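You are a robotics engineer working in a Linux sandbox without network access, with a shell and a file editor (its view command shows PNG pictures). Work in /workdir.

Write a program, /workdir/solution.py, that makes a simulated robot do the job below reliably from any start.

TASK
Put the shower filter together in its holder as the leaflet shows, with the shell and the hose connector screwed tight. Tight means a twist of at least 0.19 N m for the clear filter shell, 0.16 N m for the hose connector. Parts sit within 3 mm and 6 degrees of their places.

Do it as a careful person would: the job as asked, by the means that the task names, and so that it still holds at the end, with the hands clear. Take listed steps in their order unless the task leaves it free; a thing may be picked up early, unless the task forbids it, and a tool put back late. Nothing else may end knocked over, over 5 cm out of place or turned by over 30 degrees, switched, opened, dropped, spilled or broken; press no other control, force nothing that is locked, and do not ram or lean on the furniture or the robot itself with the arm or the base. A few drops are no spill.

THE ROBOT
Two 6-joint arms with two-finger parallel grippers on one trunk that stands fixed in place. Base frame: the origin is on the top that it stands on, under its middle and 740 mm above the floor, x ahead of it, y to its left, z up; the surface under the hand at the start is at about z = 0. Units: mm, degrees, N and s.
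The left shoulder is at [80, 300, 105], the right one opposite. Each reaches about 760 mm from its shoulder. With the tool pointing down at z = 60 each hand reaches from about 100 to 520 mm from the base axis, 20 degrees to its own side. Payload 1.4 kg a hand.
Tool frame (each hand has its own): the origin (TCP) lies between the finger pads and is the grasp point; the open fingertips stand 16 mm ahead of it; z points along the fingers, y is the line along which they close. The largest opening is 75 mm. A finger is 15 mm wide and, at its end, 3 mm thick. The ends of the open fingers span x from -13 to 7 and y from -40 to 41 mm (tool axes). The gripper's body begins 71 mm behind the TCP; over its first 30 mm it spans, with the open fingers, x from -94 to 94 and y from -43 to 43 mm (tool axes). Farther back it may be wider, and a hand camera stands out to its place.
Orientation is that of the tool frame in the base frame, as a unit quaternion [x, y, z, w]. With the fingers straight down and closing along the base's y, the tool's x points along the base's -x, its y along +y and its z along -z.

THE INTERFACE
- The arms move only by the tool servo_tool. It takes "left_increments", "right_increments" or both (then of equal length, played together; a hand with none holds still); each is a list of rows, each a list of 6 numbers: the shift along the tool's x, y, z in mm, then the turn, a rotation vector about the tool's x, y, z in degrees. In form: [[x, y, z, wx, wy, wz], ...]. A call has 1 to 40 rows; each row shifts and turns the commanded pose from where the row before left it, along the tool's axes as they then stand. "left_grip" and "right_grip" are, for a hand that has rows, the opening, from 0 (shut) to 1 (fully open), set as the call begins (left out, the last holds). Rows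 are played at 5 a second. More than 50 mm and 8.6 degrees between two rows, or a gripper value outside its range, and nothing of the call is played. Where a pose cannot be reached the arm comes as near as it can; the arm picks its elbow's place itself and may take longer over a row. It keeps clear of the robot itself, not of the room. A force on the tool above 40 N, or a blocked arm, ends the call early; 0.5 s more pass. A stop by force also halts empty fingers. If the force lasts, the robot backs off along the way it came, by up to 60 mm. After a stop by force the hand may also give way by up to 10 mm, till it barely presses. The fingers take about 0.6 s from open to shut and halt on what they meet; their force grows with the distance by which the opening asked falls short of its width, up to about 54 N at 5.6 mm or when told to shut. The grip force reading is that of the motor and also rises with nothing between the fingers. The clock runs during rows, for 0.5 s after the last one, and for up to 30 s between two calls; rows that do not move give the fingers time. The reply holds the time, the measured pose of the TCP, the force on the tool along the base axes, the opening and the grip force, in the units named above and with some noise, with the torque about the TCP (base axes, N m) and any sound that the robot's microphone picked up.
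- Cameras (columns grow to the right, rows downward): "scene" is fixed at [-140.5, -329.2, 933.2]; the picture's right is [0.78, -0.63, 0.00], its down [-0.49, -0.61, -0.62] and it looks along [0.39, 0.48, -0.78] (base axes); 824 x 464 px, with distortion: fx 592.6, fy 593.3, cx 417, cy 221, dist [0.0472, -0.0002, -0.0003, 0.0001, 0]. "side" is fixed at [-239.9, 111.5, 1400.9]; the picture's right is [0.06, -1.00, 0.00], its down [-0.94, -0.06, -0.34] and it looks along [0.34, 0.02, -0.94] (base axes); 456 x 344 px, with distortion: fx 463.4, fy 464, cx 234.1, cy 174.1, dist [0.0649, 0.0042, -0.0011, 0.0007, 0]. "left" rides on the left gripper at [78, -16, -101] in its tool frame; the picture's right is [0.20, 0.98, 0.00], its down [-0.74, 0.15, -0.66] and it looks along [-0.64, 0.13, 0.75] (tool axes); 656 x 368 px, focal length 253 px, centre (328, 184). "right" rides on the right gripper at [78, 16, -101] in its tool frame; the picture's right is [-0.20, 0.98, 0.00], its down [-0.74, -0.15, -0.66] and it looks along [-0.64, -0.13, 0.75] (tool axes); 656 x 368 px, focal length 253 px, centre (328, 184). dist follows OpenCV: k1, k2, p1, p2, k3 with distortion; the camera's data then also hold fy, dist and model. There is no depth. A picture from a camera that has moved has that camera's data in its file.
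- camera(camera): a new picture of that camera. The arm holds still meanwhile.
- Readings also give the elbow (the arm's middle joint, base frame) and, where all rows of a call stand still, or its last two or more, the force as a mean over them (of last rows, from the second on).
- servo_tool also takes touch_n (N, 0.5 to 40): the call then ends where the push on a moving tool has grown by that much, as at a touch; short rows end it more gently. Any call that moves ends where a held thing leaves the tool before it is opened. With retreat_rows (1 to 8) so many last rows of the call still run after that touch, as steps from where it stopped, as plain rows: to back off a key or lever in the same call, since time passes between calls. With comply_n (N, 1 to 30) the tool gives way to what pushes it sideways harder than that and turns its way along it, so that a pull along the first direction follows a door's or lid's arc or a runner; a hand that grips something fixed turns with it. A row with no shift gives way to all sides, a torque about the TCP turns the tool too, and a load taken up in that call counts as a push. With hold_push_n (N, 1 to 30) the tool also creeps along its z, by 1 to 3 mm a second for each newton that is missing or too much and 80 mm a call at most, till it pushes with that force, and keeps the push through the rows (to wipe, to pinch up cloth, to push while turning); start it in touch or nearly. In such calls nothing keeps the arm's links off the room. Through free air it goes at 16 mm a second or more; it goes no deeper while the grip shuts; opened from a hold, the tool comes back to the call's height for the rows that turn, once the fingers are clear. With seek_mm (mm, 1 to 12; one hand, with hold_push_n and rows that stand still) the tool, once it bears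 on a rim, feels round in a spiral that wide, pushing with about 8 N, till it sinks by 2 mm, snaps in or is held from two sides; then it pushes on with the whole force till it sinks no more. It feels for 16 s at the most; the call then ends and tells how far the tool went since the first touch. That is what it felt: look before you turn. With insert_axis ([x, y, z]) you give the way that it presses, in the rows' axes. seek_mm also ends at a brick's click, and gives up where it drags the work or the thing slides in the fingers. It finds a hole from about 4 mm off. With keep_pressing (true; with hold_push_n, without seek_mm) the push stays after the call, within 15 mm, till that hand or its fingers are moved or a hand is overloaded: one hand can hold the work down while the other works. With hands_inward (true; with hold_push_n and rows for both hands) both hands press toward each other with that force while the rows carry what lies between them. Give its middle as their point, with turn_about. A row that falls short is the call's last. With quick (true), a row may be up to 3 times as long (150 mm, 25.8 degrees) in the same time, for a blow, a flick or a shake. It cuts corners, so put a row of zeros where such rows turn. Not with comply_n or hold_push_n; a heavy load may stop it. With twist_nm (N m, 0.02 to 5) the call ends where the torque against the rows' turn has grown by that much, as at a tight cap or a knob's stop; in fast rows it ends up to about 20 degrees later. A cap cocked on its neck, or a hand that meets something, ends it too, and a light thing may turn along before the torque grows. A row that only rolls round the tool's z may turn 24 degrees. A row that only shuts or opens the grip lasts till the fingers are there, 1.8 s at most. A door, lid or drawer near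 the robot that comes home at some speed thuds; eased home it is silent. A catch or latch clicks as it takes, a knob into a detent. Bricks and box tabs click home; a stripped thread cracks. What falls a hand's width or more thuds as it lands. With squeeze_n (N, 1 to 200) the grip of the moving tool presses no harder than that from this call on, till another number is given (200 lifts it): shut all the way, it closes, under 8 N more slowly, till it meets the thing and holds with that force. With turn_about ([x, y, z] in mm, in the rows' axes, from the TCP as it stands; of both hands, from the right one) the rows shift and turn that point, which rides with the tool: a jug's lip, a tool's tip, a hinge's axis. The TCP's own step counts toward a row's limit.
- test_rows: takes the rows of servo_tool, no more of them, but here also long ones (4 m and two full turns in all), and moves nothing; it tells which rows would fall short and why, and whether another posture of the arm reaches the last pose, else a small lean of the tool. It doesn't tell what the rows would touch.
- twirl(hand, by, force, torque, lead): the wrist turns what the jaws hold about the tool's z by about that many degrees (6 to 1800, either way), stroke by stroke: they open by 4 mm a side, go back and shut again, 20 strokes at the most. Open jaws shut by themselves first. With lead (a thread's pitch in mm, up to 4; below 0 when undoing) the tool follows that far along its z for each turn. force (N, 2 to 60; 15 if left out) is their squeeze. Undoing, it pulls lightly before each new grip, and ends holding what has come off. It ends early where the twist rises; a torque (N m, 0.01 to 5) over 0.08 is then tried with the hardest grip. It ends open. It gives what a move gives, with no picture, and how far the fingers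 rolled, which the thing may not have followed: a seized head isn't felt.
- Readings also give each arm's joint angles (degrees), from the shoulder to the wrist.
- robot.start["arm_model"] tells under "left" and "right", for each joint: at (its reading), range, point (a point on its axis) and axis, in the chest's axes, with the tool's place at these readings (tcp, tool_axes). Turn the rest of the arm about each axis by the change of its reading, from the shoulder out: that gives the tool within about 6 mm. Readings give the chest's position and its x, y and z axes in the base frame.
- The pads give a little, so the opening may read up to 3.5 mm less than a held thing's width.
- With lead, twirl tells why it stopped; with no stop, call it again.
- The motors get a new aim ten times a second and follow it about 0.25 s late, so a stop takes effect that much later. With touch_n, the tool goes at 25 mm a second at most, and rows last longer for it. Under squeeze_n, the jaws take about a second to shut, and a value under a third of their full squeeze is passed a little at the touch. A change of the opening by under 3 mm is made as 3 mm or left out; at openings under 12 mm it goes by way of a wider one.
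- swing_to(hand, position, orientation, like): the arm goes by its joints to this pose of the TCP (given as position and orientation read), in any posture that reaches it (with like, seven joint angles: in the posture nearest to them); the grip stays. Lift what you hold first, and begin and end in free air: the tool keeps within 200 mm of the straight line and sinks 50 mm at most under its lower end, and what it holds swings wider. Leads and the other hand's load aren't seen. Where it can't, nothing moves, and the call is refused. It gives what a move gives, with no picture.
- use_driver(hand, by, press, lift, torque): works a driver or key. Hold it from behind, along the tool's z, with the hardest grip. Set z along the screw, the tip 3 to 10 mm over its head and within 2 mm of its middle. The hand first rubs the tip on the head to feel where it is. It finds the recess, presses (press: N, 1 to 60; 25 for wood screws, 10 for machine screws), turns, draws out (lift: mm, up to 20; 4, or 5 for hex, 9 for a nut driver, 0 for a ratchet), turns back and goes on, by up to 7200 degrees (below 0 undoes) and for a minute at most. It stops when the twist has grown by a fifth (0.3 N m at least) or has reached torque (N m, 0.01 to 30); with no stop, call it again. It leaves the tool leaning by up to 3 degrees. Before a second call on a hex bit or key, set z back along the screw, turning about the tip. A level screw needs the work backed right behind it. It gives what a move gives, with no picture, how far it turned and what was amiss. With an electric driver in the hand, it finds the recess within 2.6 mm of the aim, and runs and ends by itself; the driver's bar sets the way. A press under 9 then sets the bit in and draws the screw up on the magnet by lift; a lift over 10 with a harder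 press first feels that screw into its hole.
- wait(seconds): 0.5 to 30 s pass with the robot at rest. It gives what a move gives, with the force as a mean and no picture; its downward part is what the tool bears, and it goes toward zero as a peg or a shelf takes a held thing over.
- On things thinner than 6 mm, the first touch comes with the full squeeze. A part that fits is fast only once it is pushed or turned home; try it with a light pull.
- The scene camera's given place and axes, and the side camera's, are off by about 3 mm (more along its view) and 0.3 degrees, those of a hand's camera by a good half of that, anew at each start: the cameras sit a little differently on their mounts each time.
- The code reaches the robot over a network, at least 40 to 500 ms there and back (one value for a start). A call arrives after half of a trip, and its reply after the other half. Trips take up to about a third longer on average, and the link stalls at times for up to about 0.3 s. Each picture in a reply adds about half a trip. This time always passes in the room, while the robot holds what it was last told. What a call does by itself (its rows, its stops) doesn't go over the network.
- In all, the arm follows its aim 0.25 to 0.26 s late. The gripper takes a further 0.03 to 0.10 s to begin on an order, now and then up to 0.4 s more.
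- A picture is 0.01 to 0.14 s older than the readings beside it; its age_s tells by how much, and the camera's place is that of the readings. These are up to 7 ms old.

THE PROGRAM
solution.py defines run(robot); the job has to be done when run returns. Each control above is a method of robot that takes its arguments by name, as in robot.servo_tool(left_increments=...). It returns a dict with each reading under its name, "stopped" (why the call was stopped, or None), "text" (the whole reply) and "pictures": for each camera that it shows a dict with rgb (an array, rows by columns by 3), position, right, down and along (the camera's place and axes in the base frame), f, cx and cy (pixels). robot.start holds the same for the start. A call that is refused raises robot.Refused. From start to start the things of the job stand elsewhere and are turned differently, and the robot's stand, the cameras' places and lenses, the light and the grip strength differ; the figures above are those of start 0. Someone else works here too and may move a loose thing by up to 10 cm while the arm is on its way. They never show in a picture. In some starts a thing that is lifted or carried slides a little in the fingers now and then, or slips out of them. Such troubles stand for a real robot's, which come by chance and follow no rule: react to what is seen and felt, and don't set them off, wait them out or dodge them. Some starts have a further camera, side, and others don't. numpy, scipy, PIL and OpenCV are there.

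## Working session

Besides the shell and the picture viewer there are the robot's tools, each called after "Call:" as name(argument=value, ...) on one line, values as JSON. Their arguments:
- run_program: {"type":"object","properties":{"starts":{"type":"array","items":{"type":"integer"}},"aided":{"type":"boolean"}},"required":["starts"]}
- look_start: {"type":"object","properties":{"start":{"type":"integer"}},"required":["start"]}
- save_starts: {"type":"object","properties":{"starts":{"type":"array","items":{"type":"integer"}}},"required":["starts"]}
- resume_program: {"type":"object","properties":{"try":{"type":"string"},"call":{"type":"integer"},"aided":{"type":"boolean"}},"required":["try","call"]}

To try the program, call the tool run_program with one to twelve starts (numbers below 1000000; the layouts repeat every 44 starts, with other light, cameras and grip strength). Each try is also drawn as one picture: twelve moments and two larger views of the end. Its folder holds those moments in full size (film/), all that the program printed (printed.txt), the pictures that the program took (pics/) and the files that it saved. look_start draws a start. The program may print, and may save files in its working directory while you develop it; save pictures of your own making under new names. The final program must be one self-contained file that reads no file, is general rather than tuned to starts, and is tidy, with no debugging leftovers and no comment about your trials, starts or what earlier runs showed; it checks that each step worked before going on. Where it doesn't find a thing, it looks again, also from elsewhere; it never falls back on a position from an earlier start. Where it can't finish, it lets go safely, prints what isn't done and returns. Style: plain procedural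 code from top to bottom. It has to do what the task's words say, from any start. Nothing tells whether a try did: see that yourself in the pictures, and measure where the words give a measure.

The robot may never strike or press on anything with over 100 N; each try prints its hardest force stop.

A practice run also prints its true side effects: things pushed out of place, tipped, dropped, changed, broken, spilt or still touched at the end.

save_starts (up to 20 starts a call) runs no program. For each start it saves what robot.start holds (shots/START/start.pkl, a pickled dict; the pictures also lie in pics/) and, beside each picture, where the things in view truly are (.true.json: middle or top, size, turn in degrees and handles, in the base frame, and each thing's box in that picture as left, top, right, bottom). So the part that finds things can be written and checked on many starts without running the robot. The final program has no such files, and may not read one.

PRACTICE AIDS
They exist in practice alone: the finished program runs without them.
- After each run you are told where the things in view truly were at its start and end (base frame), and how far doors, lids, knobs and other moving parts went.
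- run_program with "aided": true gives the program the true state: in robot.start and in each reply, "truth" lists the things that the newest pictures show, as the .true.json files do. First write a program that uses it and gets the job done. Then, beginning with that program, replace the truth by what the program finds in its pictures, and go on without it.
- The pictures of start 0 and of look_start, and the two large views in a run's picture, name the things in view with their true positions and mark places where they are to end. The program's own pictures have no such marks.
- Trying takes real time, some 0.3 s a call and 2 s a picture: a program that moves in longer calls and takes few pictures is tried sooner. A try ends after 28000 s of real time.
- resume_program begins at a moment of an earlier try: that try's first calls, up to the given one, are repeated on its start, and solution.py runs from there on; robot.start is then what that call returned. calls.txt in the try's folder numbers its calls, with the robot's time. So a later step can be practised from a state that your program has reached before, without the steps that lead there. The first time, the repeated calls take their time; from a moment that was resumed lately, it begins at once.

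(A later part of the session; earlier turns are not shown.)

```bash
cd /workdir && cat lib/e_find.py
```

```text
# ---------------------------------------------------------------- finding things anywhere on the table

REACHABLE = np.array([[-40.0, -620.0], [640.0, 620.0]])
FOOT_PLATE = np.array([(x, y, z) for x in (22, 102) for y in (194, 406) for z in (0, 8)], float)
LEAFLET_CORNERS = LEAFLET * [(x, y, z) for x, z in ((-1, 0), (0.39, 1), (1, 0)) for y in (-1, 1)]
CIRCLE = turn(2, np.arange(0, 360, 15))[..., 0]


def hulls(name):
    """A thing's convex pieces, each as points."""
    if name == "leaflet":
        return [LEAFLET_CORNERS]
    pieces = [np.vstack([r * CIRCLE + z * UP for z in (z0, z1)]) for r, z0, z1 in SHAPES[name].solids]
    if name == "holder":
        pieces.append(PLATE * [(x, y, z) for x in (-1, 1) for y in (-1, 1) for z in (0, 1)])
    return pieces


def paint(view, mask, pieces, pose, corner=(0, 0)):
    """Fills the outlines of convex pieces at a pose into a mask whose corner lies at that pixel."""
    for piece in pieces:
        seen = apply(inv(view.pose) @ pose, piece)
        if (seen[:, 2] > 20).sum() > 2:
            uv = (pixels(view, seen[seen[:, 2] > 20]) - corner).clip(-3000, 3000)
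            cv2.fillConvexPoly(mask, cv2.convexHull((8 * uv).round().astype(np.int32)), 1, shift=3)
    return mask


def robot_mask(view):
    """The pixels that show the robot itself."""
    mask = 1 - view.free
    balls = [MAST_BALLS]
    for hand in SIDE:
        paint(view, mask, [FOOT_PLATE * [1, SIDE[hand], 1]], np.eye(4))
        balls.append(stand_balls(hand, true_joints(hand)))
        middles, radii = arm_balls(hand, true_joints(hand), job.arms[hand].opening, job.arms[hand].load)
        balls.append(np.c_[middles, radii][-8 if hand == view.camera else 0:])
    for *middle, r in np.vstack(balls):
        ray = middle - view.pose[:3, 3]
        across = np.linalg.svd(ray[None])[2][1:]
        if norm(ray) > r + 40:
            paint(view, mask, [middle + (r + 14) * CIRCLE[:, :2] @ across], np.eye(4))
    return mask


def on_table(view, uv, height):
    """Where the rays of pixels reach that height."""
    rays = np.concatenate([uv, np.ones_like(uv[..., :1])], -1) @ (view.pose[:3, :3] @ inv(view.lens)).T
    return view.pose[:3, 3] + rays * (height - view.pose[2, 3]) / np.minimum(rays[..., 2:], -1e-3)


def in_reach(places, more=0):
    """Which places lie on the bench and within reach, or so much farther."""
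    low, high = np.maximum(REACHABLE[0] - [0, more], bench()[0]), np.minimum(REACHABLE[1] + more, bench()[1])
    return ((places[..., :2] > low) & (places[..., :2] < high)).all(-1)


def ramp(value, zero, one):
    return np.clip((value - zero) / (one - zero), 0, 1).astype(np.float32)


def sort_colours(view):
    """Adds to a view how much each pixel looks like the table and like each thing."""
    rgb = cv2.GaussianBlur(view.rgb.astype(np.float32), (0, 0), 0.6) + 8
    light, blue = np.log(rgb.mean(-1)), np.log(rgb[..., 2] / rgb[..., 0])
    places = on_table(view, np.dstack(np.meshgrid(np.arange(light.shape[1]), np.arange(light.shape[0]))), 0.0)
    view.robot, view.beyond = robot_mask(view), ~in_reach(places, 60)
    table = ~view.beyond & (view.robot == 0) & (blue > 0.08)
    table &= blue > 0.75 * np.median(np.append(blue[table], 0.4))

    def usual(values):
        overall = np.median(np.append(values[table], 0.4))
        return (cv2.blur(values * table, (101, 101)) + 0.02 * overall) / (cv2.blur(1.0 * table, (101, 101)) + 0.02)

    glare = ramp(np.exp(usual(light)), 135, 195)
    light, blue = light - usual(light), (blue - usual(blue)) / (1 - 0.3 * glare)
    rough = view.rough = np.sqrt(np.abs(cv2.blur(light ** 2, (5, 5)) - cv2.blur(light, (5, 5)) ** 2))
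    view.table = ramp(blue, -0.19, -0.09) * ramp(light, -1.2, -0.8) * ramp(light, 0.55, 0.35)
    other, black = 1 - view.table, ramp(light, -0.95, -1.35)
    orange = cv2.dilate(ramp(blue, -0.65, -0.95) * ramp(light, -1.2, -0.7), np.ones((5, 5)))
    plain = other * (1 - orange)
    busy = cv2.GaussianBlur(np.minimum(rough, 0.3), (0, 0), 2.2 * view.lens[0, 0] / max(view.pose[2, 3], 120))
    view.like = {"leaflet": other * (0.5 + 0.5 * ramp(light, -0.3, 0.1)),
                 "holder": plain * np.maximum(ramp(light, 0.0, -0.3), 0.6 * ramp(rough, 0.1, 0.25)),
                 "strainer": other * (0.3 + 0.7 * orange) * (1 - black),
                 "core": np.maximum(black, other * ramp(light, -0.6, -0.9)),
                 "sleeve": plain * np.maximum(ramp(blue, -0.27, -0.39) * ramp(light + 0.3 * glare, -0.6, 0.0), 0.35),
                 "shell": np.maximum(other, ramp(blue, -0.05, -0.12)) * (1 - orange) * (1 - black)
                 * (0.7 + 0.3 * ramp(blue, -0.46, -0.36) * ramp(light, -0.7, -0.3)),
                 "connector": np.maximum(0.4 * plain * (1 - 0.6 * black), ramp(busy, 0.06, 0.17)) * (1 - orange)}
    view.table *= view.free


def evidence(view, name):
    """For each pixel, what speaks for its lying inside a thing's outline, and just outside it."""
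    if not hasattr(view, "like"):
        sort_colours(view)
    taken = np.zeros_like(view.free)
    for other, pose in job.things.items():
        if other != name:
            paint(view, taken, hulls(other), pose)
    open_ = (cv2.dilate(taken, np.ones((5, 5), np.uint8)) | view.robot | view.beyond) == 0
    like = view.like[name]
    return np.dstack([open_ * (1.4 * like - 0.4) * (1 - view.table * (like < 0.5)) - view.table * (like < 0.5),
                      -0.8 * open_ * (like + 1 - view.table) / 2]).astype(np.float32)


def match(view, gains, name, pose, slack):
    """How well a picture bears out a thing within so many mm of a pose (1 at best), and where it fits best."""
    pieces = hulls(name)
    points = np.vstack(pieces)
    middle = (points.min(0) + points.max(0)) / 2
    size, middle = norm(points - middle, axis=1).max(), apply(pose, middle[None])[0]
    ray = apply(inv(view.pose), middle[None])[0]
    if ray[2] < 0.5 * size + 20:
        return 0.0, pose
    cell = size / (36 if name == "leaflet" else 18)
    half, play = int(1.15 * size / cell) + 5, int(slack / cell) + 1
    swing = Rotation.align_vectors([ray], [UP])[0].as_matrix()
    aimed = SimpleNamespace(pose=view.pose @ frame(axes=swing),
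                            lens=np.array([[norm(ray) / cell, 0, half + play], [0, norm(ray) / cell, half + play], [0, 0, 1]]))
    patch = cv2.warpPerspective(gains, aimed.lens @ swing.T @ inv(view.lens), (2 * (half + play) + 1,) * 2)
    inside = paint(aimed, np.zeros((2 * half + 1,) * 2, np.uint8), pieces, pose, (play, play))
    rim = cv2.dilate(inside, np.ones((9, 9), np.uint8)) - cv2.dilate(inside, np.ones((3, 3), np.uint8))
    if name == "shell" and upright(pose):  # From above, its clear wall hardly shows: its cap has to tell.
        inside = inside + 5 * paint(aimed, np.zeros_like(inside), pieces[1:], pose, (play, play))
    template = np.dstack([inside / inside.sum(), rim / max(rim.sum(), 1)]).astype(np.float32)
    shifts = np.hypot(*np.mgrid[-play:play + 1, -play:play + 1]) / play
    _, score, _, at = cv2.minMaxLoc(cv2.matchTemplate(patch, template, cv2.TM_CCORR) - 0.02 * shifts ** 2)
    shift = on_table(aimed, np.array(at) + half, middle[2]) - middle
    return score, frame(shift * [1, 1, 0] * (norm(shift) < 5 * (slack + cell))) @ pose


def spots(view, gains, name):
    """The places on the table where a picture has the most of a thing's look."""
    if name == "leaflet":
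        return [np.array([x, y, 0.0]) for x in (460, 560, 660) for y in range(-400, 401, 100)]
    part = SHAPES[name]
    width = 0.5 * part.radius * view.lens[0, 0] / max(1.25 * view.pose[2, 3], 150)
    heat, found = cv2.GaussianBlur(np.maximum(gains[..., 0], 0) ** 2, (0, 0), max(width, 1.5)), []
    for _ in range(8):
        _, top, _, at = cv2.minMaxLoc(heat)
        cv2.circle(heat, at, int(4 * width) + 2, 0, -1)
        if top > 0.08:
            found.append(on_table(view, np.array(at), min(part.height / 2, 30)) * [1, 1, 0])
    return found


def grounded(name, pose):
    """The pose raised or lowered so that the part just touches the table."""
    return rise(-apply(pose, np.vstack(hulls(name)))[:, 2].min()) @ pose


def resting(name, lying):
    """A thing's poses on the table with its middle over the origin."""
    if name not in PARTS:
        return spin(np.arange(-32, 33, 8) if name == "leaflet" else np.arange(-90, 90, 10))
    pose = frame(axes=turn(1, lying * (123 if name == "strainer" else 90))) @ rise(-SHAPES[name].height / 2)
    return spin(np.arange(0, 360, 15) if lying else [0]) @ grounded(name, pose)


def middle_of(name, pose):
    return pose[:3, 3] + pose[:3, 2] * (SHAPES[name].height / 2 if name in SHAPES else 0)


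def about_middle(name, pose, angle):
    """The pose turned about the upright line through the thing's middle."""
    middle = frame(middle_of(name, pose))
    return middle @ spin(angle) @ inv(middle) @ pose


def upright(pose):
    return pose[2, 2] > 0.9


def detect(name, views):
    """The pose of a thing that the pictures bear out best, and how well."""
    gains = [evidence(view, name) for view in views]
    rests = np.concatenate([resting(name, lying) for lying in (False, True)[:1 + (name in PARTS)]])
    trials = []
    for view, gain in zip(views, gains):
        for spot in spots(view, gain, name):
            slack = 60 if name == "leaflet" else 0.4 * SHAPES[name].height + 8
            score, pose = max((match(view, gain, name, frame(spot) @ rest, slack) for rest in rests), key=lambda m: m[0])
            if score > 0.1 and in_reach(pose[:3, 3], 90 if name == "leaflet" else 0):
                trials.append((score, view, gain, pose))
    best, most = None, 0.0
    for _, view, gain, pose in sorted(trials, key=lambda t: -t[0])[:8]:
        for step in (3.0, 1.5):
            turned = [about_middle(name, pose, step * k) for k in (0, -1, 1)]
            pose = max((match(view, gain, name, p, 12) for p in turned), key=lambda m: m[0])[1]
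        matches = [match(other, other_gain, name, pose, max(other.slack, view.slack)) for other, other_gain in zip(views, gains)]
        scores = np.array([score for score, _ in matches])
        if scores.sum() > most:
            weights = np.maximum(scores, 0) ** 3 / np.array([other.slack for other in views]) ** 2
            best, most = frame(np.average([p[:3, 3] for _, p in matches], 0, weights), pose[:3, :3]), scores.sum()
    return best, most


def fit_on_table(view, name, pose):
    """Fits the edges of a loose part near a pose."""
    spread = [8, 8, 2.5, 0.5, 0.5, 0.01] if upright(pose) else [2.5, 8, 8, 8, 0.5, 0.01]
    trials = [about_middle(name, pose, angle) for angle in ((0,) if upright(pose) else (-5, 0, 5))]
    return locate(view, name, pose, spread, 8, trials)


def fit_leaning(view, name, pose):
    """Fits the edges of a loose part that may lean on something or rest on the holder's plate."""
    middle = frame(middle_of(name, pose))
    leans = [spin(way) @ frame(axes=turn(0, lean)) @ spin(-way) for way in range(0, 360, 45) for lean in (12, 28)]
    trials = [grounded(name, middle @ lean @ inv(middle) @ pose) for lean in leans] + [rise(PLATE[2]) @ pose]
    return locate(view, name, pose, [20, 20, 20, 20, 20, 0.01], 22, trials)


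def see_part(view, name, slack):
    """Measures a loose part within so many mm of where it is thought to be. Returns how well it is borne out."""
    score, pose = match(view, evidence(view, name), name, job.things[name], slack)
    fit = max((fit_on_table(view, name, start) for start in (pose, job.things[name])), key=lambda fit: fit.support)
    print("   see_part", name, round(score, 2), round(fit.support, 2))
    merit = max(score + fit.support, 2.2 * fit.support if fit.points > 50 else -1)
    if merit > 0.5:
        job.things[name] = fit.pose if fit.support > 0.12 else pose
    return merit


def glitter(view, pose):
    """How much glitters where the shell at this pose has its metal band and its threaded stub."""
    rings = [(r * CIRCLE + z * UP) for r, z in ((28.5, 86.5), (6.0, 93.0), (6.0, 98.0))]
    shares = []
    for points in (rings[0], np.vstack(rings[1:])):
        seen = apply(inv(view.pose) @ pose, points)
        u, v = pixels(view, seen[usable(view, seen)]).round().astype(int).T
        shares.append(ramp(view.rough[v, u], 0.06, 0.2).sum() / max(len(u), 8))
    return np.mean(shares)


def recognise(view, name):
    """Seeks a part in the whole of a close picture, standing, lying or leaning. Returns whether it is there."""
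    gains, (pose, score) = evidence(view, name), detect(name, [view])
    guesses = [job.things[name]]
    if score > 0.2:
        place = frame(middle_of(name, pose) * [1, 1, 0])
        lying = max((match(view, gains, name, place @ rest, 15) for rest in resting(name, True)), key=lambda m: m[0])[1]
        guesses += [place @ resting(name, False)[0], lying, about_middle(name, lying, 180)]
    ranked = []
    for guess in guesses:
        fit = fit_on_table(view, name, match(view, gains, name, guess, 25)[1])
        leaning = fit_leaning(view, name, fit.pose)
        change = nudge_of(inv(fit.pose) @ leaning.pose)
        raised = leaning.pose[2, 3] - grounded(name, leaning.pose)[2, 3]
        if leaning.support > 1.25 * fit.support and -5 < raised < 16 and (norm(change[3:]) > 7 or raised > 6):
            fit = SimpleNamespace(pose=leaning.pose, support=leaning.support / 1.15)
        merit = match(view, gains, name, fit.pose, 2)[0] + 1.5 * fit.support
        ranked.append((merit + (0.6 * glitter(view, fit.pose) if name == "shell" else 0.05 * upright(guess)), fit.pose))
        print("   guess", np.round([ranked[-1][0], merit, fit.support], 2), middle_of(name, fit.pose).round(), fit.pose[:3, 2].round(1))
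    merit, pose = max(ranked, key=lambda r: r[0])
    there = merit > 0.85 * job.demands[name]
    if there:
        job.things[name] = pose
    return there


def inspect(name, hand):
    """Has a close look at a part, and at its neighbours. Returns whether it is there."""
    for _ in range(3):
        middle = middle_of(name, job.things[name])
        q = viewpoint(hand, middle, 170)
        if q is None:
            hand = other_hand(hand)
            continue
        park(other_hand(hand))
        travel(hand, q, FULL_OPENING)
        view = look(hand)
        for other in PARTS:
            if other in job.things and other != name and other not in job.seated and upright(job.things[other]):
                see_part(view, other, 16)
        if not recognise(view, name):
            break
        if norm(middle_of(name, job.things[name]) - middle) < 35:
            return True
    del job.things[name]
    return False


def fixed_views():
    """The pictures of the fixed cameras, with both arms out of the way."""
    for hand in SIDE:
        park(hand)
    return [look(camera) for camera in job.cameras]


def survey_views(near):
    """Yields pictures of the whole table from the raised hands, beginning near a place."""
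    stations = [(hand, RAISED + [swing * SIDE[hand], 0, 0, 0, -38 * way * SIDE[hand], 90 * way * SIDE[hand]])
                for hand in SIDE for swing, way in ((-75, 1), (-35, 1), (10, 1), (55, -1), (-100, -1), (-55, -1), (-10, -1))]
    for hand, q in sorted(stations, key=lambda s: norm(tool_pose(*s)[:2, 3] - near[:2])):
        if clearance(hand, q, FULL_OPENING, planned=True) > 15:
            park(other_hand(hand))
            travel(hand, q, FULL_OPENING)
            yield look(hand)


def nearer_hand(place):
    return "left" if place[1] > 0 else "right"


def find(name):
    """Seeks a part with the fixed cameras, then with those of the hands, and has a close look at each likely spot.

    After a search in vain, the next one is content with a poorer likeness.
    """
    near = job.last_seen.get(name, job.things["holder"][:3, 3])
    for views in chain([fixed_views()], ([view] for view in survey_views(near))):
        pose, score = detect(name, views)
        if score > 0.25 * job.demands[name]:
            job.things[name] = pose
            if inspect(name, nearer_hand(pose[:3, 3])):
                return
    job.demands[name] = max(job.demands[name] - 0.15, 0.7)
    raise Trouble("the %s is nowhere to be seen" % name)


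def note_things(views):
    """Enters what the pictures show of the things that are not known yet."""
    for name in ("leaflet", "holder", "strainer", "sleeve", "core", "shell", "connector"):
        if name not in job.things:
            pose, score = detect(name, views)
            if score > (0.5 if name == "holder" else 0.3 if name == "leaflet" else 0.4):
                job.things[name] = pose
                if name == "holder":
                    job.holder_guess, job.holder_doubt = pose, 0.6 * min(view.slack for view in views)


def survey():
    """Finds the things, and learns from the holder where the hands truly are."""
    views = [make_view(job.robot.start["pictures"][camera], camera) for camera in job.cameras]
    for view in views:
        sort_colours(view)
    for hand in SIDE:
        follow(hand, joint_line(hand, [true_joints(hand), LIFTED, parked(hand)]))
    note_things(views + fixed_views())
    stations = survey_views(np.array([250.0, 0.0]))
    while not {"leaflet", "holder"} <= set(job.things) and (view := next(stations, None)):
        note_things([view])
    if "holder" not in job.things:
        raise Trouble("the holder is nowhere to be seen")
    first = nearer_hand(job.things["holder"][:3, 3])
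    job.hands = [hand for hand in (first, other_hand(first)) if learn_arm(hand)]
    if not job.hands:
        raise Trouble("no hand's camera makes out the holder")
    if job.holder_doubt < 10:
        job.shift = frame(job.things["holder"][:3, 3] - job.holder_guess[:3, 3])
        job.things.update({name: job.shift @ pose for name, pose in job.things.items() if name != "holder"})
    for name in sorted(set(PARTS) & set(job.things), key=lambda name: -job.things[name][1, 3]):
        inspect(name, nearer_hand(job.things[name][:3, 3]))
```

```bash
cd /workdir && sed -n 1,310p lib/f_job.py
```

```text
# ---------------------------------------------------------------- planning a grip

TILTS = np.array([15, 20, 10, 25, 30, 0, 40, 45, 50, 55, 60, 70, 80, 90, 105, 120, 135, -10, -20, -30, -40, -50, -60, -75,
                  -90, -110, -130])
AROUND = np.arange(0, 360, 10)
STANDOFF = 50.0
EMPTY = 6.0


def grip_on(name, tilt):
    """The tool's pose on a part, leaning by so many degrees from the part's axis."""
    depth = PAD_MIDDLE + 3 * abs(np.sin(np.radians(tilt))) * UP
    return frame(SHAPES[name].hold * UP, turn(1, -tilt) @ DOWNWARD) @ frame(-depth)


def open_for(name):
    return min(SHAPES[name].width + 18, FULL_OPENING)


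def awkwardness(hand, poses, opening, close):
    """The cost of each run of tool poses (runs by poses): near joint stops, near things, or twisted."""
    q = joints_for(hand, poses)
    room = joint_room(hand, q).min(1)
    cost = np.full(len(poses), np.inf)
    fit = (room > 2.5) & (poses[..., 2, 2].max(1) < 0.3)
    if fit.any():
        gap = clearance(hand, q[fit], opening, close=close, planned=True).min(1)
        cost[fit] = (1.5 * np.maximum(10 - room[fit], 0) + 0.5 * np.maximum(16 - gap, 0) ** 2 + np.where(gap < 4.5, np.inf, 0)
                     + 0.4 * np.maximum(q[fit, -1, 1] - 35, 0) + 0.08 * np.abs(q[fit, -1, 4]) + 0.04 * np.abs(q[fit, -1, 5]))
    return cost


def on_holder(pose):
    return norm(pose[:2, 3] - job.things["holder"][:2, 3]) < 25 and pose[2, 3] > 35


def best_grasp(hand, name, rests, grip, close=()):
    """The cheapest tool pose with this grip on a part at any of these resting poses, and its cost."""
    poses = (rests[:, None] @ spin(AROUND) @ grip).reshape(-1, 4, 4)
    poses = poses[np.abs(poses[:, 2, 1]) < 0.3]
    runs = np.stack([poses @ frame([0, 0, -STANDOFF]), rise(20.0) @ poses, poses], 1)
    close = [name, "table", *close] + (["holder"] + job.seated if on_holder(rests[0]) else [])
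    costs = awkwardness(hand, runs, open_for(name), close) + 150 * np.abs(poses[:, 2, 1])
    return poses[costs.argmin()], costs.min()


def best_seating(hand, name, grip):
    """The cheapest tool pose with this grip on a part at its seat, and its cost. A screwed part needs room to turn."""
    part = SHAPES[name]
    poses = job.things["holder"] @ rise(part.seat) @ spin(AROUND) @ grip
    runs = rise(np.linspace(part.gates[0][0] - part.seat + 18, 0, 3)) @ poses[:, None]
    if name in SCREWED:
        turned = [np.roll(rise(part.thread) @ poses, steps, 0) for steps in (2, 4, 6, 8)]
        runs = np.concatenate([np.stack(turned, 1), runs], 1)
    costs = awkwardness(hand, runs, open_for(name), ["holder"] + job.seated)
    return poses[costs.argmin()], costs.min()


def seating_cost(hand, name, tilt):
    leaning = 0.4 * abs(tilt - 15) + (25 if tilt < 0 else 0) + 4 * max(abs(tilt) - 25, 0)
    pose, cost = best_seating(hand, name, grip_on(name, tilt))
    return cost + leaning + np.fmax(joints_for(hand, pose)[1] - 35, 0)


def free_spots(name):
    """Free places on the table from which a hand can well take a standing part to its seat, with their costs."""
    places = np.array([(x, y, 0.0) for x in range(150, 451, 50) for y in range(-450, 451, 50)])
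    room = np.min([distance_to(other, pose, places + 10 * UP) - (40 if other == "holder" else 0)
                   for other, pose in job.things.items() if other != name], 0)
    room = np.minimum(room, np.minimum(places[:, :2] - bench()[0], bench()[1] - places[:, :2]).min(1) - 60)
    costs = np.full(len(places), np.inf)
    for hand in job.hands:
        seating, tilt = min((seating_cost(hand, name, tilt), tilt) for tilt in TILTS[:7])
        for i in np.flatnonzero((room > 70) & (np.abs(norm(places - foot(hand), axis=1) - 350) < 90)):
            costs[i] = min(costs[i], seating + best_grasp(hand, name, frame(places[i:i + 1]), grip_on(name, tilt))[1])
    costs += 0.5 * np.maximum(140 - room, 0) + 0.02 * norm(places - job.things["holder"][:3, 3], axis=1)
    return [(places[i], costs[i]) for i in np.argsort(costs) if np.isfinite(costs[i])]


def best_parking(hand, name, grip, spots):
    """Where a part in this grip is best put down: standing, leaning so that it rights itself, or else lying."""
    best, least = None, np.inf
    ways = [(resting(name, False), 0)]
    ways += [(spin(AROUND[::3]) @ grounded(name, frame(axes=turn(1, lean))), 20 + lean) for lean in SHAPES[name].leans]
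    ways += [(spin([angle, -angle]) @ resting(name, True)[0], 120 + 0.3 * angle) for angle in (10, 45, 90)]
    spots = [spot for spot in spots if 230 < norm(spot[0] - foot(hand)) < 500][:10]
    for rests, penalty in ways:
        for place, cost in spots:
            if cost + penalty < least:
                facing = frame(place) @ spin(np.degrees(np.arctan2(*(foot(hand) - place)[1::-1])))
                pose, more = best_grasp(hand, name, facing @ rests, grip)
                if cost + penalty + more < least:
                    best, least = pose, cost + penalty + more
    return best, least


def plan_grip(name, direct=True, close=()):
    """How best to take a part: straight to its seat, or first to a spot on the table from where that is easier."""
    rests = job.things[name][None]
    if name in ("core", "sleeve") and not upright(rests[0]):
        rests = np.stack([rests[0], rests[0] @ frame(SHAPES[name].height * UP, DOWNWARD)])
    grasps = [(hand, tilt, *best_grasp(hand, name, rests, grip_on(name, tilt), close))
              for hand in job.hands for tilt in TILTS]
    grasps = [(hand, tilt, pose, cost + sum(10 + 30 * (abs(tilt - then) < 12) for missed, then in job.misses[name] if missed == hand))
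              for hand, tilt, pose, cost in grasps if np.isfinite(cost)]
    grasps.sort(key=lambda grasp: grasp[3])
    plan = SimpleNamespace(cost=np.inf)
    for hand, tilt, pose, cost in grasps:
        if direct and cost < plan.cost and (cost := cost + seating_cost(hand, name, tilt)) < plan.cost:
            plan = SimpleNamespace(cost=cost, hand=hand, tilt=tilt, pose=pose, direct=True)
    if plan.cost > 60:
        spots = free_spots(name)
        for hand, tilt, pose, cost in grasps:
            cost += 25 + 0.1 * abs(tilt - 15)
            if cost < plan.cost and (cost := cost + best_parking(hand, name, grip_on(name, tilt), spots)[1]) < plan.cost:
                plan = SimpleNamespace(cost=cost, hand=hand, tilt=tilt, pose=pose, direct=False)
    return plan


# ---------------------------------------------------------------- taking a part and putting it down

def load_pose(hand):
    return true_tool(hand) @ job.arms[hand].load[1]


def still_holds(hand):
    """Whether the shut fingers have their load yet. A lost one is to be sought near the hand."""
    arm = job.arms[hand]
    if arm.opening < EMPTY:
        job.last_seen[arm.load[0]], arm.load = load_pose(hand)[:3, 3], None
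    return arm.load is not None


def see_load(view):
    """Measures how the part sits in the fingers, where it may have slid or turned."""
    arm = job.arms[view.camera]
    name, held = arm.load
    if not still_holds(view.camera):
        raise Trouble("the %s has slipped out of the fingers" % name)
    tool = view.pose @ inv(arm.mount @ nudge(arm.errors[3]))
    fits = []
    for angles, slides, spread in (((-10, 0, 10), [0], [3, 1.5, 2, 0.7, 3, 0.01]),
                                   (range(-30, 31, 10), range(-10, 41, 5), [8, 1.5, 25, 0.7, 15, 0.01])):
        trials = [tool @ frame(PAD_MIDDLE, turn(1, angle)) @ frame(-PAD_MIDDLE) @ held @ rise(-slide)
                  for angle in angles for slide in slides]
        fits.append(locate(view, name, tool @ held, spread, 12, trials))
    fit = fits[int(fits[1].support > 1.08 * fits[0].support)]
    if fit.support < 0.1:
        raise Trouble("the %s cannot be made out in the fingers" % name)
    arm.load = name, inv(tool) @ fit.pose


def confirm(hand, name, slack):
    """Measures a loose part once more from where the hand is. Returns whether it is still in its place."""
    view, before = look(hand), job.things[name]
    merit = see_part(view, name, slack)
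    there = merit > 0.5 or recognise(view, name) or merit > -0.1
    there = there and norm(middle_of(name, job.things[name]) - middle_of(name, before)) < 14
    if there and merit <= 0.5:
        job.things[name] = before
    return there


def take(name, plan):
    """Picks a part up."""
    hand, part, arm = plan.hand, SHAPES[name], job.arms[plan.hand]
    job.things[name] = plan.pose @ inv(grip_on(name, plan.tilt))
    park(other_hand(hand))
    travel(hand, joints_for(hand, plan.pose @ frame([0, 0, -STANDOFF])), open_for(name), within=2.0)
    for back in (STANDOFF - 8, 0.0):
        if not on_holder(job.things[name]) and not confirm(hand, name, 20 if back else 6):
            job.misses[name].append((hand, plan.tilt))
            if not back:
                withdraw(hand)
            raise Trouble("the %s has moved" % name)
        pose = job.things[name] @ grip_on(name, plan.tilt)
        if back:
            glide(hand, pose @ frame([0, 0, -back]), within=2.0)
            glide(hand, pose, step=7.0)
    settle(hand, joints_for(hand, pose), 0.8)
    width = set_grip(hand, 0, part.squeeze, rows=7)
    if not part.width - 5 < width < part.width + 3:
        job.misses[name].append((hand, plan.tilt))
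        set_grip(hand, open_for(name))
        withdraw(hand)
        raise Trouble("the fingers missed the " + name)
    held = inv(true_tool(hand)) @ job.things.pop(name)
    held[1, 3] -= (held @ rise(part.hold))[1, 3]
    arm.load = name, held
    glide(hand, rise(20.0) @ true_tool(hand))
    see_load(look(hand))


def withdraw(hand):
    """Backs the open hand off what it stands round."""
    tool = true_tool(hand)
    ways = [tool @ frame([0, 0, -back]) for back in (40, 20)] + [rise(30.0) @ tool, rise(12.0) @ tool @ frame([0, 0, -12])]
    q = joints_for(hand, np.array(ways))
    merit = np.minimum(clearance(hand, q, job.arms[hand].opening), 8) + np.where(joint_room(hand, q) > 1, 0, -np.inf)
    if np.isfinite(merit.max()):
        glide(hand, ways[merit.argmax()])


def let_go(hand):
    name, pose = job.arms[hand].load[0], load_pose(hand)
    job.arms[hand].load = None
    job.things.setdefault(name, pose)
    set_grip(hand, SHAPES[name].width + (8 if name == "strainer" else 16), rows=5)
    withdraw(hand)


def put_down(hand):
    """Puts the load on a free spot of the table."""
    name = job.arms[hand].load[0]
    pose, cost = best_parking(hand, name, inv(job.arms[hand].load[1]), free_spots(name))
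    if not np.isfinite(cost):
        raise Trouble("there is no free spot for the " + name)
    rest = pose @ job.arms[hand].load[1]
    travel(hand, joints_for(hand, rise(20.0) @ pose))
    see_load(look(hand))
    pose = rest @ inv(job.arms[hand].load[1])
    glide(hand, rise(8.0) @ pose, step=5.0)
    dip(hand, rest[2, 3] - 7)
    job.things[name] = frame([*load_pose(hand)[:2, 3], rest[2, 3]], rest[:3, :3])
    let_go(hand)


# ---------------------------------------------------------------- seating a part

HOVER = 7.0


def heading_of(pose):
    return np.degrees(np.arctan2(-pose[0, 1], pose[1, 1]))


def tool_for(hand, place, lean=0.0):
    """The tool's pose that holds the load, turned as it is now, with its foot at this place: upright, or leaning outward."""
    facing = turn(2, true_joints(hand)[0])
    return frame(place, facing @ turn(1, lean) @ facing.T @ turn(2, heading_of(load_pose(hand)))) @ inv(job.arms[hand].load[1])


def seat_of(name):
    return job.things["holder"] @ rise(SHAPES[name].seat)


def see_seated(view, name, up=1.2):
    """The fit of a part that is to sit in the holder."""
    return locate(view, name, seat_of(name), [1.2, 1.2, up, 0.3, 0.3, 0.01], 6)


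def line_up(hand, height, onto, within, offset):
    """Brings the load's foot just over the top of what it goes onto, so that a dip of the shoulder sets it there upright."""
    arm, shift = job.arms[hand], np.zeros(3)
    for attempt in range(5):
        view = look(hand)
        sight_holder(view)
        see_load(view)
        top = job.things["holder"][:3, 3] + height * UP
        if onto != "holder":
            fit = see_seated(view, onto)
            if fit.support > 0.2 and fit.points > 20:
                shift = (apply(fit.pose, SHAPES[onto].height * UP[None])[0] - top) * [1, 1, 0]
            elif fit.support < 0.08 and fit.points > 35 and not attempt:
                raise Trouble("the %s is not in its place" % onto)
        sweep = slopes_at(hand, arm.load[1][:3, 3])[:, 1]
        place = top + shift + offset + HOVER * sweep / sweep[2]
        off = -aside(hand, arm.load[1][:3, 3], place)[0]
        pose = tool_for(hand, place + 2 * UP, (HOVER + 2) / sweep[2])
        leaning = norm(nudge_of(inv(true_tool(hand)) @ pose)[3:]) > 1.8
        print("   off", off.round(2), "tilt", np.degrees(load_pose(hand)[:2, 2]).round(1))
        if norm(off[:2]) < within and abs(off[2]) < 4 and not leaning:
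            break
        if off[2] > 7 or leaning:
            glide(hand, pose, step=6.0)
        trim(hand, arm.load[1][:3, 3], place, 0.75 * within, 3.0)
        print("   trimmed", -aside(hand, arm.load[1][:3, 3], place)[0].round(2))


def dip(hand, height):
    """Lowers or lifts the load's foot by the shoulder alone, which keeps it on its line. Returns the height reached."""
    fall = (height - load_pose(hand)[2, 3]) / slopes_at(hand, job.arms[hand].load[1][:3, 3])[2, 1]
    go(hand, true_joints(hand) + np.outer(np.linspace(0, fall, 7)[1:], np.eye(6)[1]), free=False)
    print("   dip", load_pose(hand)[:3, 3].round(1), height, job.reply.get(hand + "_mean force"))
    return load_pose(hand)[2, 3]


def lower(hand, height, step):
    """Lowers the load in steps along the holder's axis, till it is at that height or rests on something."""
    start, place = load_pose(hand)[:3, 3], job.things["holder"][:3, 3] + height * UP
    for goal in np.linspace(start, place, int(max(start[2] - height, 0) / step) + 2)[1:]:
        glide(hand, tool_for(hand, goal), step=4.0, free=False)
        print("   low", (load_pose(hand)[:3, 3] - goal).round(1), round(goal[2], 1), job.reply.get(hand + "_mean force"))
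        if load_pose(hand)[2, 3] - goal[2] > 9:
            break


def pass_gate(hand, height, onto, within):
    """Sets the load into or over what stands at that height; where it catches, tries again a little to the side."""
    name, part = job.arms[hand].load[0], SHAPES[job.arms[hand].load[0]]
    for offset in ((0, 0), (-1, 0), (0, 0), (-1, 1.3), (-1, -1.3), (1.3, 0), (-2.5, 0)):
        line_up(hand, height, onto, within, turn(2, true_joints(hand)[0])[:, :2] @ offset)
        reached = dip(hand, height - 8)
        if name in SCREWED and height == part.gates[-1][0]:
            if start_thread(hand):
                return
        elif height - part.seat < 8 or reached < height - 4 or dip(hand, height - 12) < height - 4:
            return
        dip(hand, height + HOVER + 2)
    raise Trouble("the %s does not go onto the %s" % (name, onto))
```

```bash
cd /workdir && sed -n 311,600p lib/f_job.py
```

```text
def seat(hand):
    """Brings the load to its place in the holder and lets go of it."""
    arm = job.arms[hand]
    name, part = arm.load[0], SHAPES[arm.load[0]]
    pose, cost = best_seating(hand, name, inv(arm.load[1]))
    if not np.isfinite(cost):
        raise Trouble("the hand cannot reach the holder with the " + name)
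    above = joints_for(hand, rise(part.gates[0][0] - part.seat + np.array([42, 34, 26, 18])) @ pose)
    travel(hand, above[(joint_room(hand, above) > 2).argmax()])
    for number, (height, onto, within) in enumerate(part.gates):
        if number:
            lower(hand, height + HOVER + 3, 25.0)
        pass_gate(hand, height, onto, within)
    if name not in SCREWED:
        lower(hand, part.seat - 5, 12.0)
    job.things[name] = job.things["holder"] @ rise(part.seat + (part.thread if name in SCREWED else 0))
    job.seated.append(name)
    let_go(hand)


def coloured(view, name, pose):
    """How much a picture has a part's look where its upper half is at this pose."""
    if not hasattr(view, "like"):
        sort_colours(view)
    top = hulls(name)[-1]
    top[:, 2] = np.maximum(top[:, 2], SHAPES[name].height / 2)
    mask = paint(view, np.zeros_like(view.free), [top], pose) * view.free
    return (view.like[name] * mask).sum() / max(mask.sum(), 1)


def review_stack(view):
    """Checks which parts of the open stack are in their places. One that is not counts as loose again."""
    sight_holder(view)
    for name in PARTS[2::-1]:
        if name in job.things and name not in job.seated:
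            continue
        fit = see_seated(view, name, 4.0)
        print("   review", name, round(fit.support, 2), round(coloured(view, name, fit.pose), 2), fit.pose[2, 3] - SHAPES[name].seat)
        if fit.support > 0.25 and fit.pose[2, 3] < SHAPES[name].seat + 3 and coloured(view, name, fit.pose) > 0.5:
            job.seated = PARTS[:PARTS.index(name) + 1]
            job.things.update({part: seat_of(part) for part in job.seated})
            return
        if name in job.seated:
            job.seated.remove(name)
            trials = seat_of(name) @ rise(np.arange(0, SHAPES[name].gates[0][0] - SHAPES[name].seat + 5, 8.0))
            fit = max((locate(view, name, trial, [5, 5, 5, 6, 6, 0.01], 12) for trial in trials), key=lambda fit: fit.support)
            job.things[name] = fit.pose
            if fit.support > 0.25 and coloured(view, name, fit.pose) > 0.5:
                return
            del job.things[name]


def view_stack(hand):
    """A picture of what stands in the holder."""
    q = viewpoint(hand, job.things["holder"][:3, 3] + 70 * UP, 190)
    if q is None:
        raise Trouble("there is no view of the holder")
    park(other_hand(hand))
    travel(hand, q, FULL_OPENING)
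    return look(hand)


# ---------------------------------------------------------------- screwing

def swing(hand, axis, grip, first, last, sink=(0.0, 0.0), step=6.0, **options):
    """Turns the tool round an upright axis from one angle to another."""
    count = int(abs(last - first) / step) + 2
    path = joints_for(hand, axis @ rise(-np.linspace(*sink, count)) @ spin(np.linspace(first, last, count)) @ grip)[1:]
    if joint_room(hand, path).min() < -2:
        raise Trouble("the arm does not reach round the holder")
    return follow(hand, path, **options)


def start_thread(hand):
    """Turns the load onto its thread and tries it with a light pull. Returns whether it holds."""
    grip, pose = inv(job.arms[hand].load[1]), load_pose(hand)
    axis, angle = frame(pose[:3, 3]), heading_of(pose)
    swing(hand, axis, grip, angle, angle - 80, (4.0, 5.0), free=False)
    height = load_pose(hand)[2, 3]
    print("   started", load_pose(hand)[:3, 3].round(1), job.reply[hand + "_ft_torque"])
    if dip(hand, height + 11) < height + 4:
        return True
    swing(hand, rise(11.0) @ axis, grip, angle - 80, angle)
    return False


def plan_strokes(name):
    """The hand, grip, starting angle and span that suit best for screwing a part."""
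    plans = []
    for hand in job.hands:
        for tilt in TILTS[:7]:
            poses = job.things["holder"] @ rise(SHAPES[name].seat) @ spin(-AROUND) @ grip_on(name, tilt)
            runs = np.stack([rise(SHAPES[name].thread) @ poses, poses], 1)
            free = awkwardness(hand, runs, open_for(name), ["holder"] + job.seated) < 70
            steps = np.array([np.append(np.roll(free, -i), False).argmin() - 1 for i in range(len(free))])
            span = min(10 * steps.max(), 150)
            plans.append((span - 2 * abs(tilt - 10), hand, tilt, -AROUND[steps.argmax()] - (10 * steps.max() - span) / 2, span))
    _, hand, tilt, start, span = max(plans)
    if span < 30:
        raise Trouble("no hand has room to turn the " + name)
    return hand, grip_on(name, tilt), start, span


def tighten(hand, name, grip, start):
    """Turns a part on in small steps with the hardest grip. Returns whether it came tight."""
    for angle in start - np.arange(0, 40, 2.0):
        swing(hand, job.things[name], grip, angle, angle - 2.0, free=False, rest=2)
        print("   tight", angle - start, job.reply[hand + "_ft_torque"], job.reply[hand + "_finger_force"], round(heading_of(inv(job.things[name]) @ true_tool(hand) @ inv(grip)) - start, 1) % 360 - 360)
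        if job.reply[hand + "_ft_torque"][2] > SHAPES[name].tight:
            return True
    return False


def screw(name):
    """Screws a part down stroke by stroke, till it is tight."""
    part = SHAPES[name]
    hand, grip, start, span = plan_strokes(name)
    park(other_hand(hand))
    pose = job.things[name] @ spin(start) @ grip
    above = joints_for(hand, np.array([rise(lift) @ pose @ frame([0, 0, -back]) for lift, back in ((25, 20), (0, 40), (0, 20), (0, 0))]))
    travel(hand, above[(joint_room(hand, above) > 1).argmax()], open_for(name), within=2.0)
    sight_holder(look(hand))
    glide(hand, job.things[name] @ spin(start) @ grip)
    resists, done = False, False
    for _ in range(int(1.8 * 360 * part.thread / part.pitch / span) + 4):
        settle(hand, joints_for(hand, job.things[name] @ spin(start) @ grip), 1.5)
        if abs(set_grip(hand, 0, 200 if resists else part.running, rows=6) - part.width + 1) > 4:
            break
        if resists:
            done = resists = tighten(hand, name, grip, start)
        else:
            resists = bool(swing(hand, job.things[name], grip, start, start - span, (0.0, 1.0), 5.0, free=False, twist_nm=0.15))
            resists |= job.reply[hand + "_ft_torque"][2] > 0.22
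        turned = (start - heading_of(inv(job.things[name]) @ true_tool(hand) @ inv(grip)) + 90) % 360 - 90
        print("  stroke", round(turned), resists, job.arms[hand].opening, job.reply[hand + "_finger_force"], job.reply[hand + "_ft_torque"], job.things[name][2, 3], (inv(job.things[name]) @ true_tool(hand) @ inv(grip))[:3, 3])
        job.things[name] = job.things["holder"] @ rise(max(job.things[name][2, 3] - part.pitch * turned / 360, part.seat))
        set_grip(hand, open_for(name), rows=4)
        if done:
            break
        swing(hand, job.things[name], grip, start - turned, start, step=8.0)
    set_grip(hand, open_for(name), rows=2)
    withdraw(hand)
    view = view_stack(hand)
    sight_holder(view)
    fit = locate(view, name, job.things[name], [1.5, 1.5, 6, 1, 1, 0.01], 14)
    if done and fit.support > 0.1 and fit.pose[2, 3] < part.seat + 3:
        job.things[name] = job.things["holder"] @ rise(part.seat)
        job.tight.append(name)
    elif fit.support < 0.1:
        job.seated.remove(name)
        del job.things[name]


# ---------------------------------------------------------------- the job

PATIENCE = 6


def way_out(name, direct):
    """For a part that no hand gets at: a neighbour to move first, or else a grip that wedges the fingertips in."""
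    things = job.things
    gaps = {other: norm(middle_of(other, things[other]) - middle_of(name, things[name]))
            for other in PARTS if other in things and other != name and other not in job.seated}
    near = [other for other in sorted(gaps, key=gaps.get) if gaps[other] < 170]
    job.things = {other: pose for other, pose in things.items() if other not in near}
    helps = np.isfinite(plan_grip(name, direct).cost)
    job.things = things
    for other, straight, close in [(other, False, ()) for other in near if helps] + [(name, direct, ["fingertips"])]:
        plan = plan_grip(other, straight, close)
        if np.isfinite(plan.cost):
            return other, plan
    raise Trouble("no hand can take the " + name)


def fetch(name, direct=True):
    """Finds a part, takes it and either seats it or puts it where it is easier to take."""
    if name in job.things and not on_holder(job.things[name]):
        plan = plan_grip(name, direct)
        job.last_seen[name] = job.things[name][:3, 3]
        inspect(name, plan.hand if np.isfinite(plan.cost) else nearer_hand(job.things[name][:3, 3]))
    if name not in job.things:
        find(name)
    plan = plan_grip(name, direct)
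    if not np.isfinite(plan.cost):
        name, plan = way_out(name, direct)
    print(" plan", name, plan.hand, plan.tilt, plan.direct, round(plan.cost), "upright" if upright(job.things[name]) else "lying")
    take(name, plan)
    if not plan.direct:
        put_down(plan.hand)
        return
    seat(plan.hand)
    if name not in SCREWED:
        review_stack(view_stack(plan.hand))


def crowded_parts():
    """The parts that would be hard to take once the parts before them stand in the holder."""
    loose, crowded = job.things, []
    for number, name in enumerate(PARTS):
        job.things = {other: pose for other, pose in loose.items() if other not in PARTS[:number]}
        job.seated = []
        now = plan_grip(name).cost
        job.seated = PARTS[:number]
        job.things.update({other: loose["holder"] @ rise(SHAPES[other].seat) for other in job.seated})
        if not plan_grip(name).cost < now + 45:
            crowded.append(name)
    job.things, job.seated = loose, []
    return crowded


def recover():
    """After a step that failed: frees the hands, and looks at what stands in the holder."""
    for hand, arm in job.arms.items():
        if arm.load:
            name = arm.load[0]
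            set_grip(hand, 0, SHAPES[name].squeeze, rows=8)
            if not still_holds(hand):
                continue
            if on_holder(load_pose(hand)):
                glide(hand, tool_for(hand, job.things["holder"][:3, 3] + (SHAPES[name].gates[0][0] + 18) * UP), step=5.0)
            put_down(hand)
    if "shell" not in job.seated:
        review_stack(view_stack(job.hands[0]))


def attempt(step, *arguments):
    """Runs a step. Returns whether it went through."""
    try:
        step(*arguments)
        return True
    except (Trouble, job.robot.Refused) as trouble:
        print("Trouble:", trouble)
        job.troubles.append(str(trouble))
        return False


def make_room():
    """Moves the parts aside that the growing stack would shut in."""
    for _ in range(6):
        for name in PARTS:
            if name not in job.things:
                find(name)
        crowded = crowded_parts()
        if not crowded:
            break
        if not attempt(fetch, crowded[0], False):
            attempt(recover)


def assemble():
    for _ in range(30):
        loose = [name for name in PARTS if name not in job.seated]
        slack = [name for name in SCREWED if name in job.seated and name not in job.tight]
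        if not loose and not slack or job.troubles and job.troubles.count(job.troubles[-1]) >= PATIENCE:
            break
        if not (attempt(screw, slack[0]) if slack else attempt(fetch, loose[0])):
            attempt(recover)


def prepare(robot):
    job.robot, job.things, job.last_seen, job.seated, job.tight = robot, {}, {}, [], []
    job.cameras = [camera for camera in robot.start["pictures"] if camera not in SIDE]
    job.misses, job.demands, job.troubles = {name: [] for name in PARTS}, dict.fromkeys(PARTS, 1.0), []
    job.unknowns, job.shift, job.arms, job.hands = np.zeros(51), np.eye(4), {}, list(SIDE)
    for hand in SIDE:
        pose = read_pose(robot.start, hand)
        q = joints_for(hand, pose)
        job.arms[hand] = SimpleNamespace(q=q, aim=q, heading=np.zeros(6), drag=USUAL_DRAG.copy(), astray=False, load=None,
                                         opening=robot.start[hand + "_grip_width"], errors=USUAL_ERRORS.copy(),
                                         mount=inv(pose) @ picture_pose(robot.start["pictures"][hand]), sightings=[], barred=[])


def run(robot):
    prepare(robot)
    if attempt(survey):
        attempt(make_room)
        assemble()
    for hand in SIDE:
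        if job.arms[hand].load and not attempt(put_down, hand) and job.arms[hand].load:
            attempt(let_go, hand)
        attempt(park, hand)
    undone = ["the %s is not in place" % name for name in PARTS if name not in job.seated]
    undone += ["the %s is not tight" % name for name in SCREWED if name in job.seated and name not in job.tight]
    print("Not done: " + "; ".join(undone) if undone else "The filter is together and screwed tight.")
```

```bash
cd /workdir && ls runs/026* ; cat lg.sh; cat lf2.py; cat env.py; cat devp/wrap.py; cat devp/noside.py; for s in 20 21 59; do echo == $s; grep -v "^   low\|^   dip\|^   trimmed\|^  stroke\|^   tight" runs/026*/$s/printed.txt 2>/dev/null | head -70; done
```

```text
runs/026_start18:
calls.txt
film
film.png
log.pkl
log.txt
pics
printed.txt
solution.py
state

runs/026_start19:
calls.txt
film
film.png
log.pkl
log.txt
pics
printed.txt
solution.py
state

runs/026_start20:
calls.txt
film
film.png
log.pkl
log.txt
pics
printed.txt
solution.py
state

runs/026_start21:
calls.txt
film
film.png
log.pkl
log.txt
pics
printed.txt
solution.py
state

runs/026_start22:
calls.txt
film
film.png
log.pkl
log.txt
pics
printed.txt
solution.py
state

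runs/026_start23:
calls.txt
film
film.png
log.pkl
log.txt
pics
printed.txt
solution.py
state

runs/026_start37:
calls.txt
film
film.png
log.pkl
log.txt
pics
printed.txt
solution.py
state

runs/026_start59:
calls.txt
film
film.png
log.pkl
log.txt
pics
printed.txt
solution.py
state
#!/bin/bash
# lg.sh RUN from to [all]: log lines between robot times
awk -v a=$2 -v b=$3 '$1+0>=a && $1+0<=b' runs/$1/log.txt | ( [ -n "$4" ] && cat || grep -v "^ *[0-9.]*   fit \|  guess \|STATE" ) | cut -c1-190
from env import *
def leaflet_truth(d):
    s=int(d.split('start')[1]); s=s if os.path.isdir(f'shots/{s}') else s%44
    return truepose(truth(s)['leaflet'])
if __name__=='__main__':
  for d in ['runs/026_start20','runs/026_start59','runs/026_start21','runs/023_start15']:
    L=loadrun(d); T=leaflet_truth(d); print(d,T[:2,3])
    for k in sorted(L['snap'])[:34]:
        v=snapview(L,k)
        if v.camera not in SIDE or len(job.arms[v.camera].sightings)<2: continue
        p,sc=detect('leaflet',[v])
        if p is not None and sc>.15: print('  ',k,v.camera,'z %.0f'%v.pose[2,3],'%.2f'%sc,nudge_of(inv(T)@p)[[0,1,5]].round())
from dev import *
import glob,sys
for f in sorted(glob.glob('/workdir/lib/[a-z]_*.py')): exec(compile(open(f).read(),f,'exec'))
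_h=open('/workdir/devp/hook.py').read()
exec(_h[_h.index('def overlay'):_h.index('_locate = locate')]); exec(_h[_h.index('NAMES = '):])
def rundir(r): return glob.glob(f'/workdir/runs/{r}*')[0] if not os.path.isdir(str(r)) else r
def loadrun(r):
    d=rundir(r); L=pickle.load(open(d+'/log.pkl','rb')); L['dir']=d
    fs=sorted((f[:-4] for f in glob.glob(d+'/pics/*.png') if not os.path.basename(f).startswith('000')),key=lambda f:int(os.path.basename(f).split('_')[0]))
    calls=[i+1 for i,r in enumerate(L['rec']) if r[0]=='camera']
    L['files']=dict(zip(calls[::-1],fs[::-1])); return L
def fitview(L,F):
    p=loadpic(L['files'][F['pic']])
    v=make_view(p,'x'); v.camera=F['camera']; v.pose=F['vpose']; v.free=np.unpackbits(F['free'])[:v.free.size].reshape(v.free.shape)
    return v
job.shift=np.eye(4)
def snapview(L,k):
    """restores the job as it was at picture k and returns the view"""
    job.demands=dict.fromkeys(PARTS,1.0); vars(job).update(pickle.loads(L["snap"][k])); cam=L['rec'][k-1][1]['camera']
    return make_view(loadpic(L['files'][k]),cam)
_run = run
_detect = detect
def detect(name, views):
    p, sc = _detect(name, views)
    print('  detect', name, 'pic', NPIC[0], [v.camera for v in views], '%.2f' % sc, None if p is None else (middle_of(name, p).round(), p[:3, 2].round(1)), [(t['centre'], t['tilt']) for n, t in TRUTH.items() if NAMES.get(n, n) == name])
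    return p, sc
def _traced(f):
    def g(*a, **k):
        print('  >>', f.__name__, [x for x in a if isinstance(x, (str, bool))], 'call', len(REC))
        return f(*a, **k)
    return g
for _n in 'take put_down seat screw recover find inspect review_stack learn_arm let_go'.split(): globals()[_n] = _traced(globals()[_n])
def run(robot):
    w = Wrap(robot)
    try: _run(w)
    except Exception: print(traceback.format_exc()[-1200:])
    print('  errors', {h: a.errors[0].round(1) for h, a in job.arms.items()}, job.things.get('holder', np.eye(4))[:3, 3], job.shift[:3, 3])
    pickle.dump(dict(snap=SNAP, rec=REC, fits=FITS, start={k: v for k, v in robot.start.items() if k != 'pictures'}), open('log.pkl', 'wb'))
PATIENCE = 2
def save_state():
    os.makedirs('state', exist_ok=True)
    pickle.dump({k: v for k, v in vars(job).items() if k not in ('robot', 'reply')}, open('state/%d.pkl' % (len(REC) + BASE), 'wb'))
BASE = 0
def _saving(f):
    def g(*a, **k):
        save_state(); print('  STATE', len(REC) + BASE, a)
        return f(*a, **k)
    return g
_assemble = assemble
_recover = recover
def recover():
    _recover()
    if len(job.troubles) > 6: job.troubles += ['x'] * PATIENCE
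fetch = _saving(fetch); screw = _saving(screw); seat = _saving(seat)
def resume(robot, rundir, call, then):
    global BASE
    BASE = call
    vars(job).update(pickle.load(open('/workdir/runs/%s/state/%d.pkl' % (rundir, call), 'rb')))
    job.robot = Wrap(robot); job.reply = dict(robot.start); job.reply.setdefault('time', 0)
    try: then()
    except Exception: print(traceback.format_exc()[-1200:])
    pickle.dump(dict(snap=SNAP, rec=REC, fits=FITS), open('log.pkl', 'wb'))
_prepare = prepare
def prepare(robot):
    _prepare(robot)
    job.cameras = ['scene']
== 20
== 21
== 59
```

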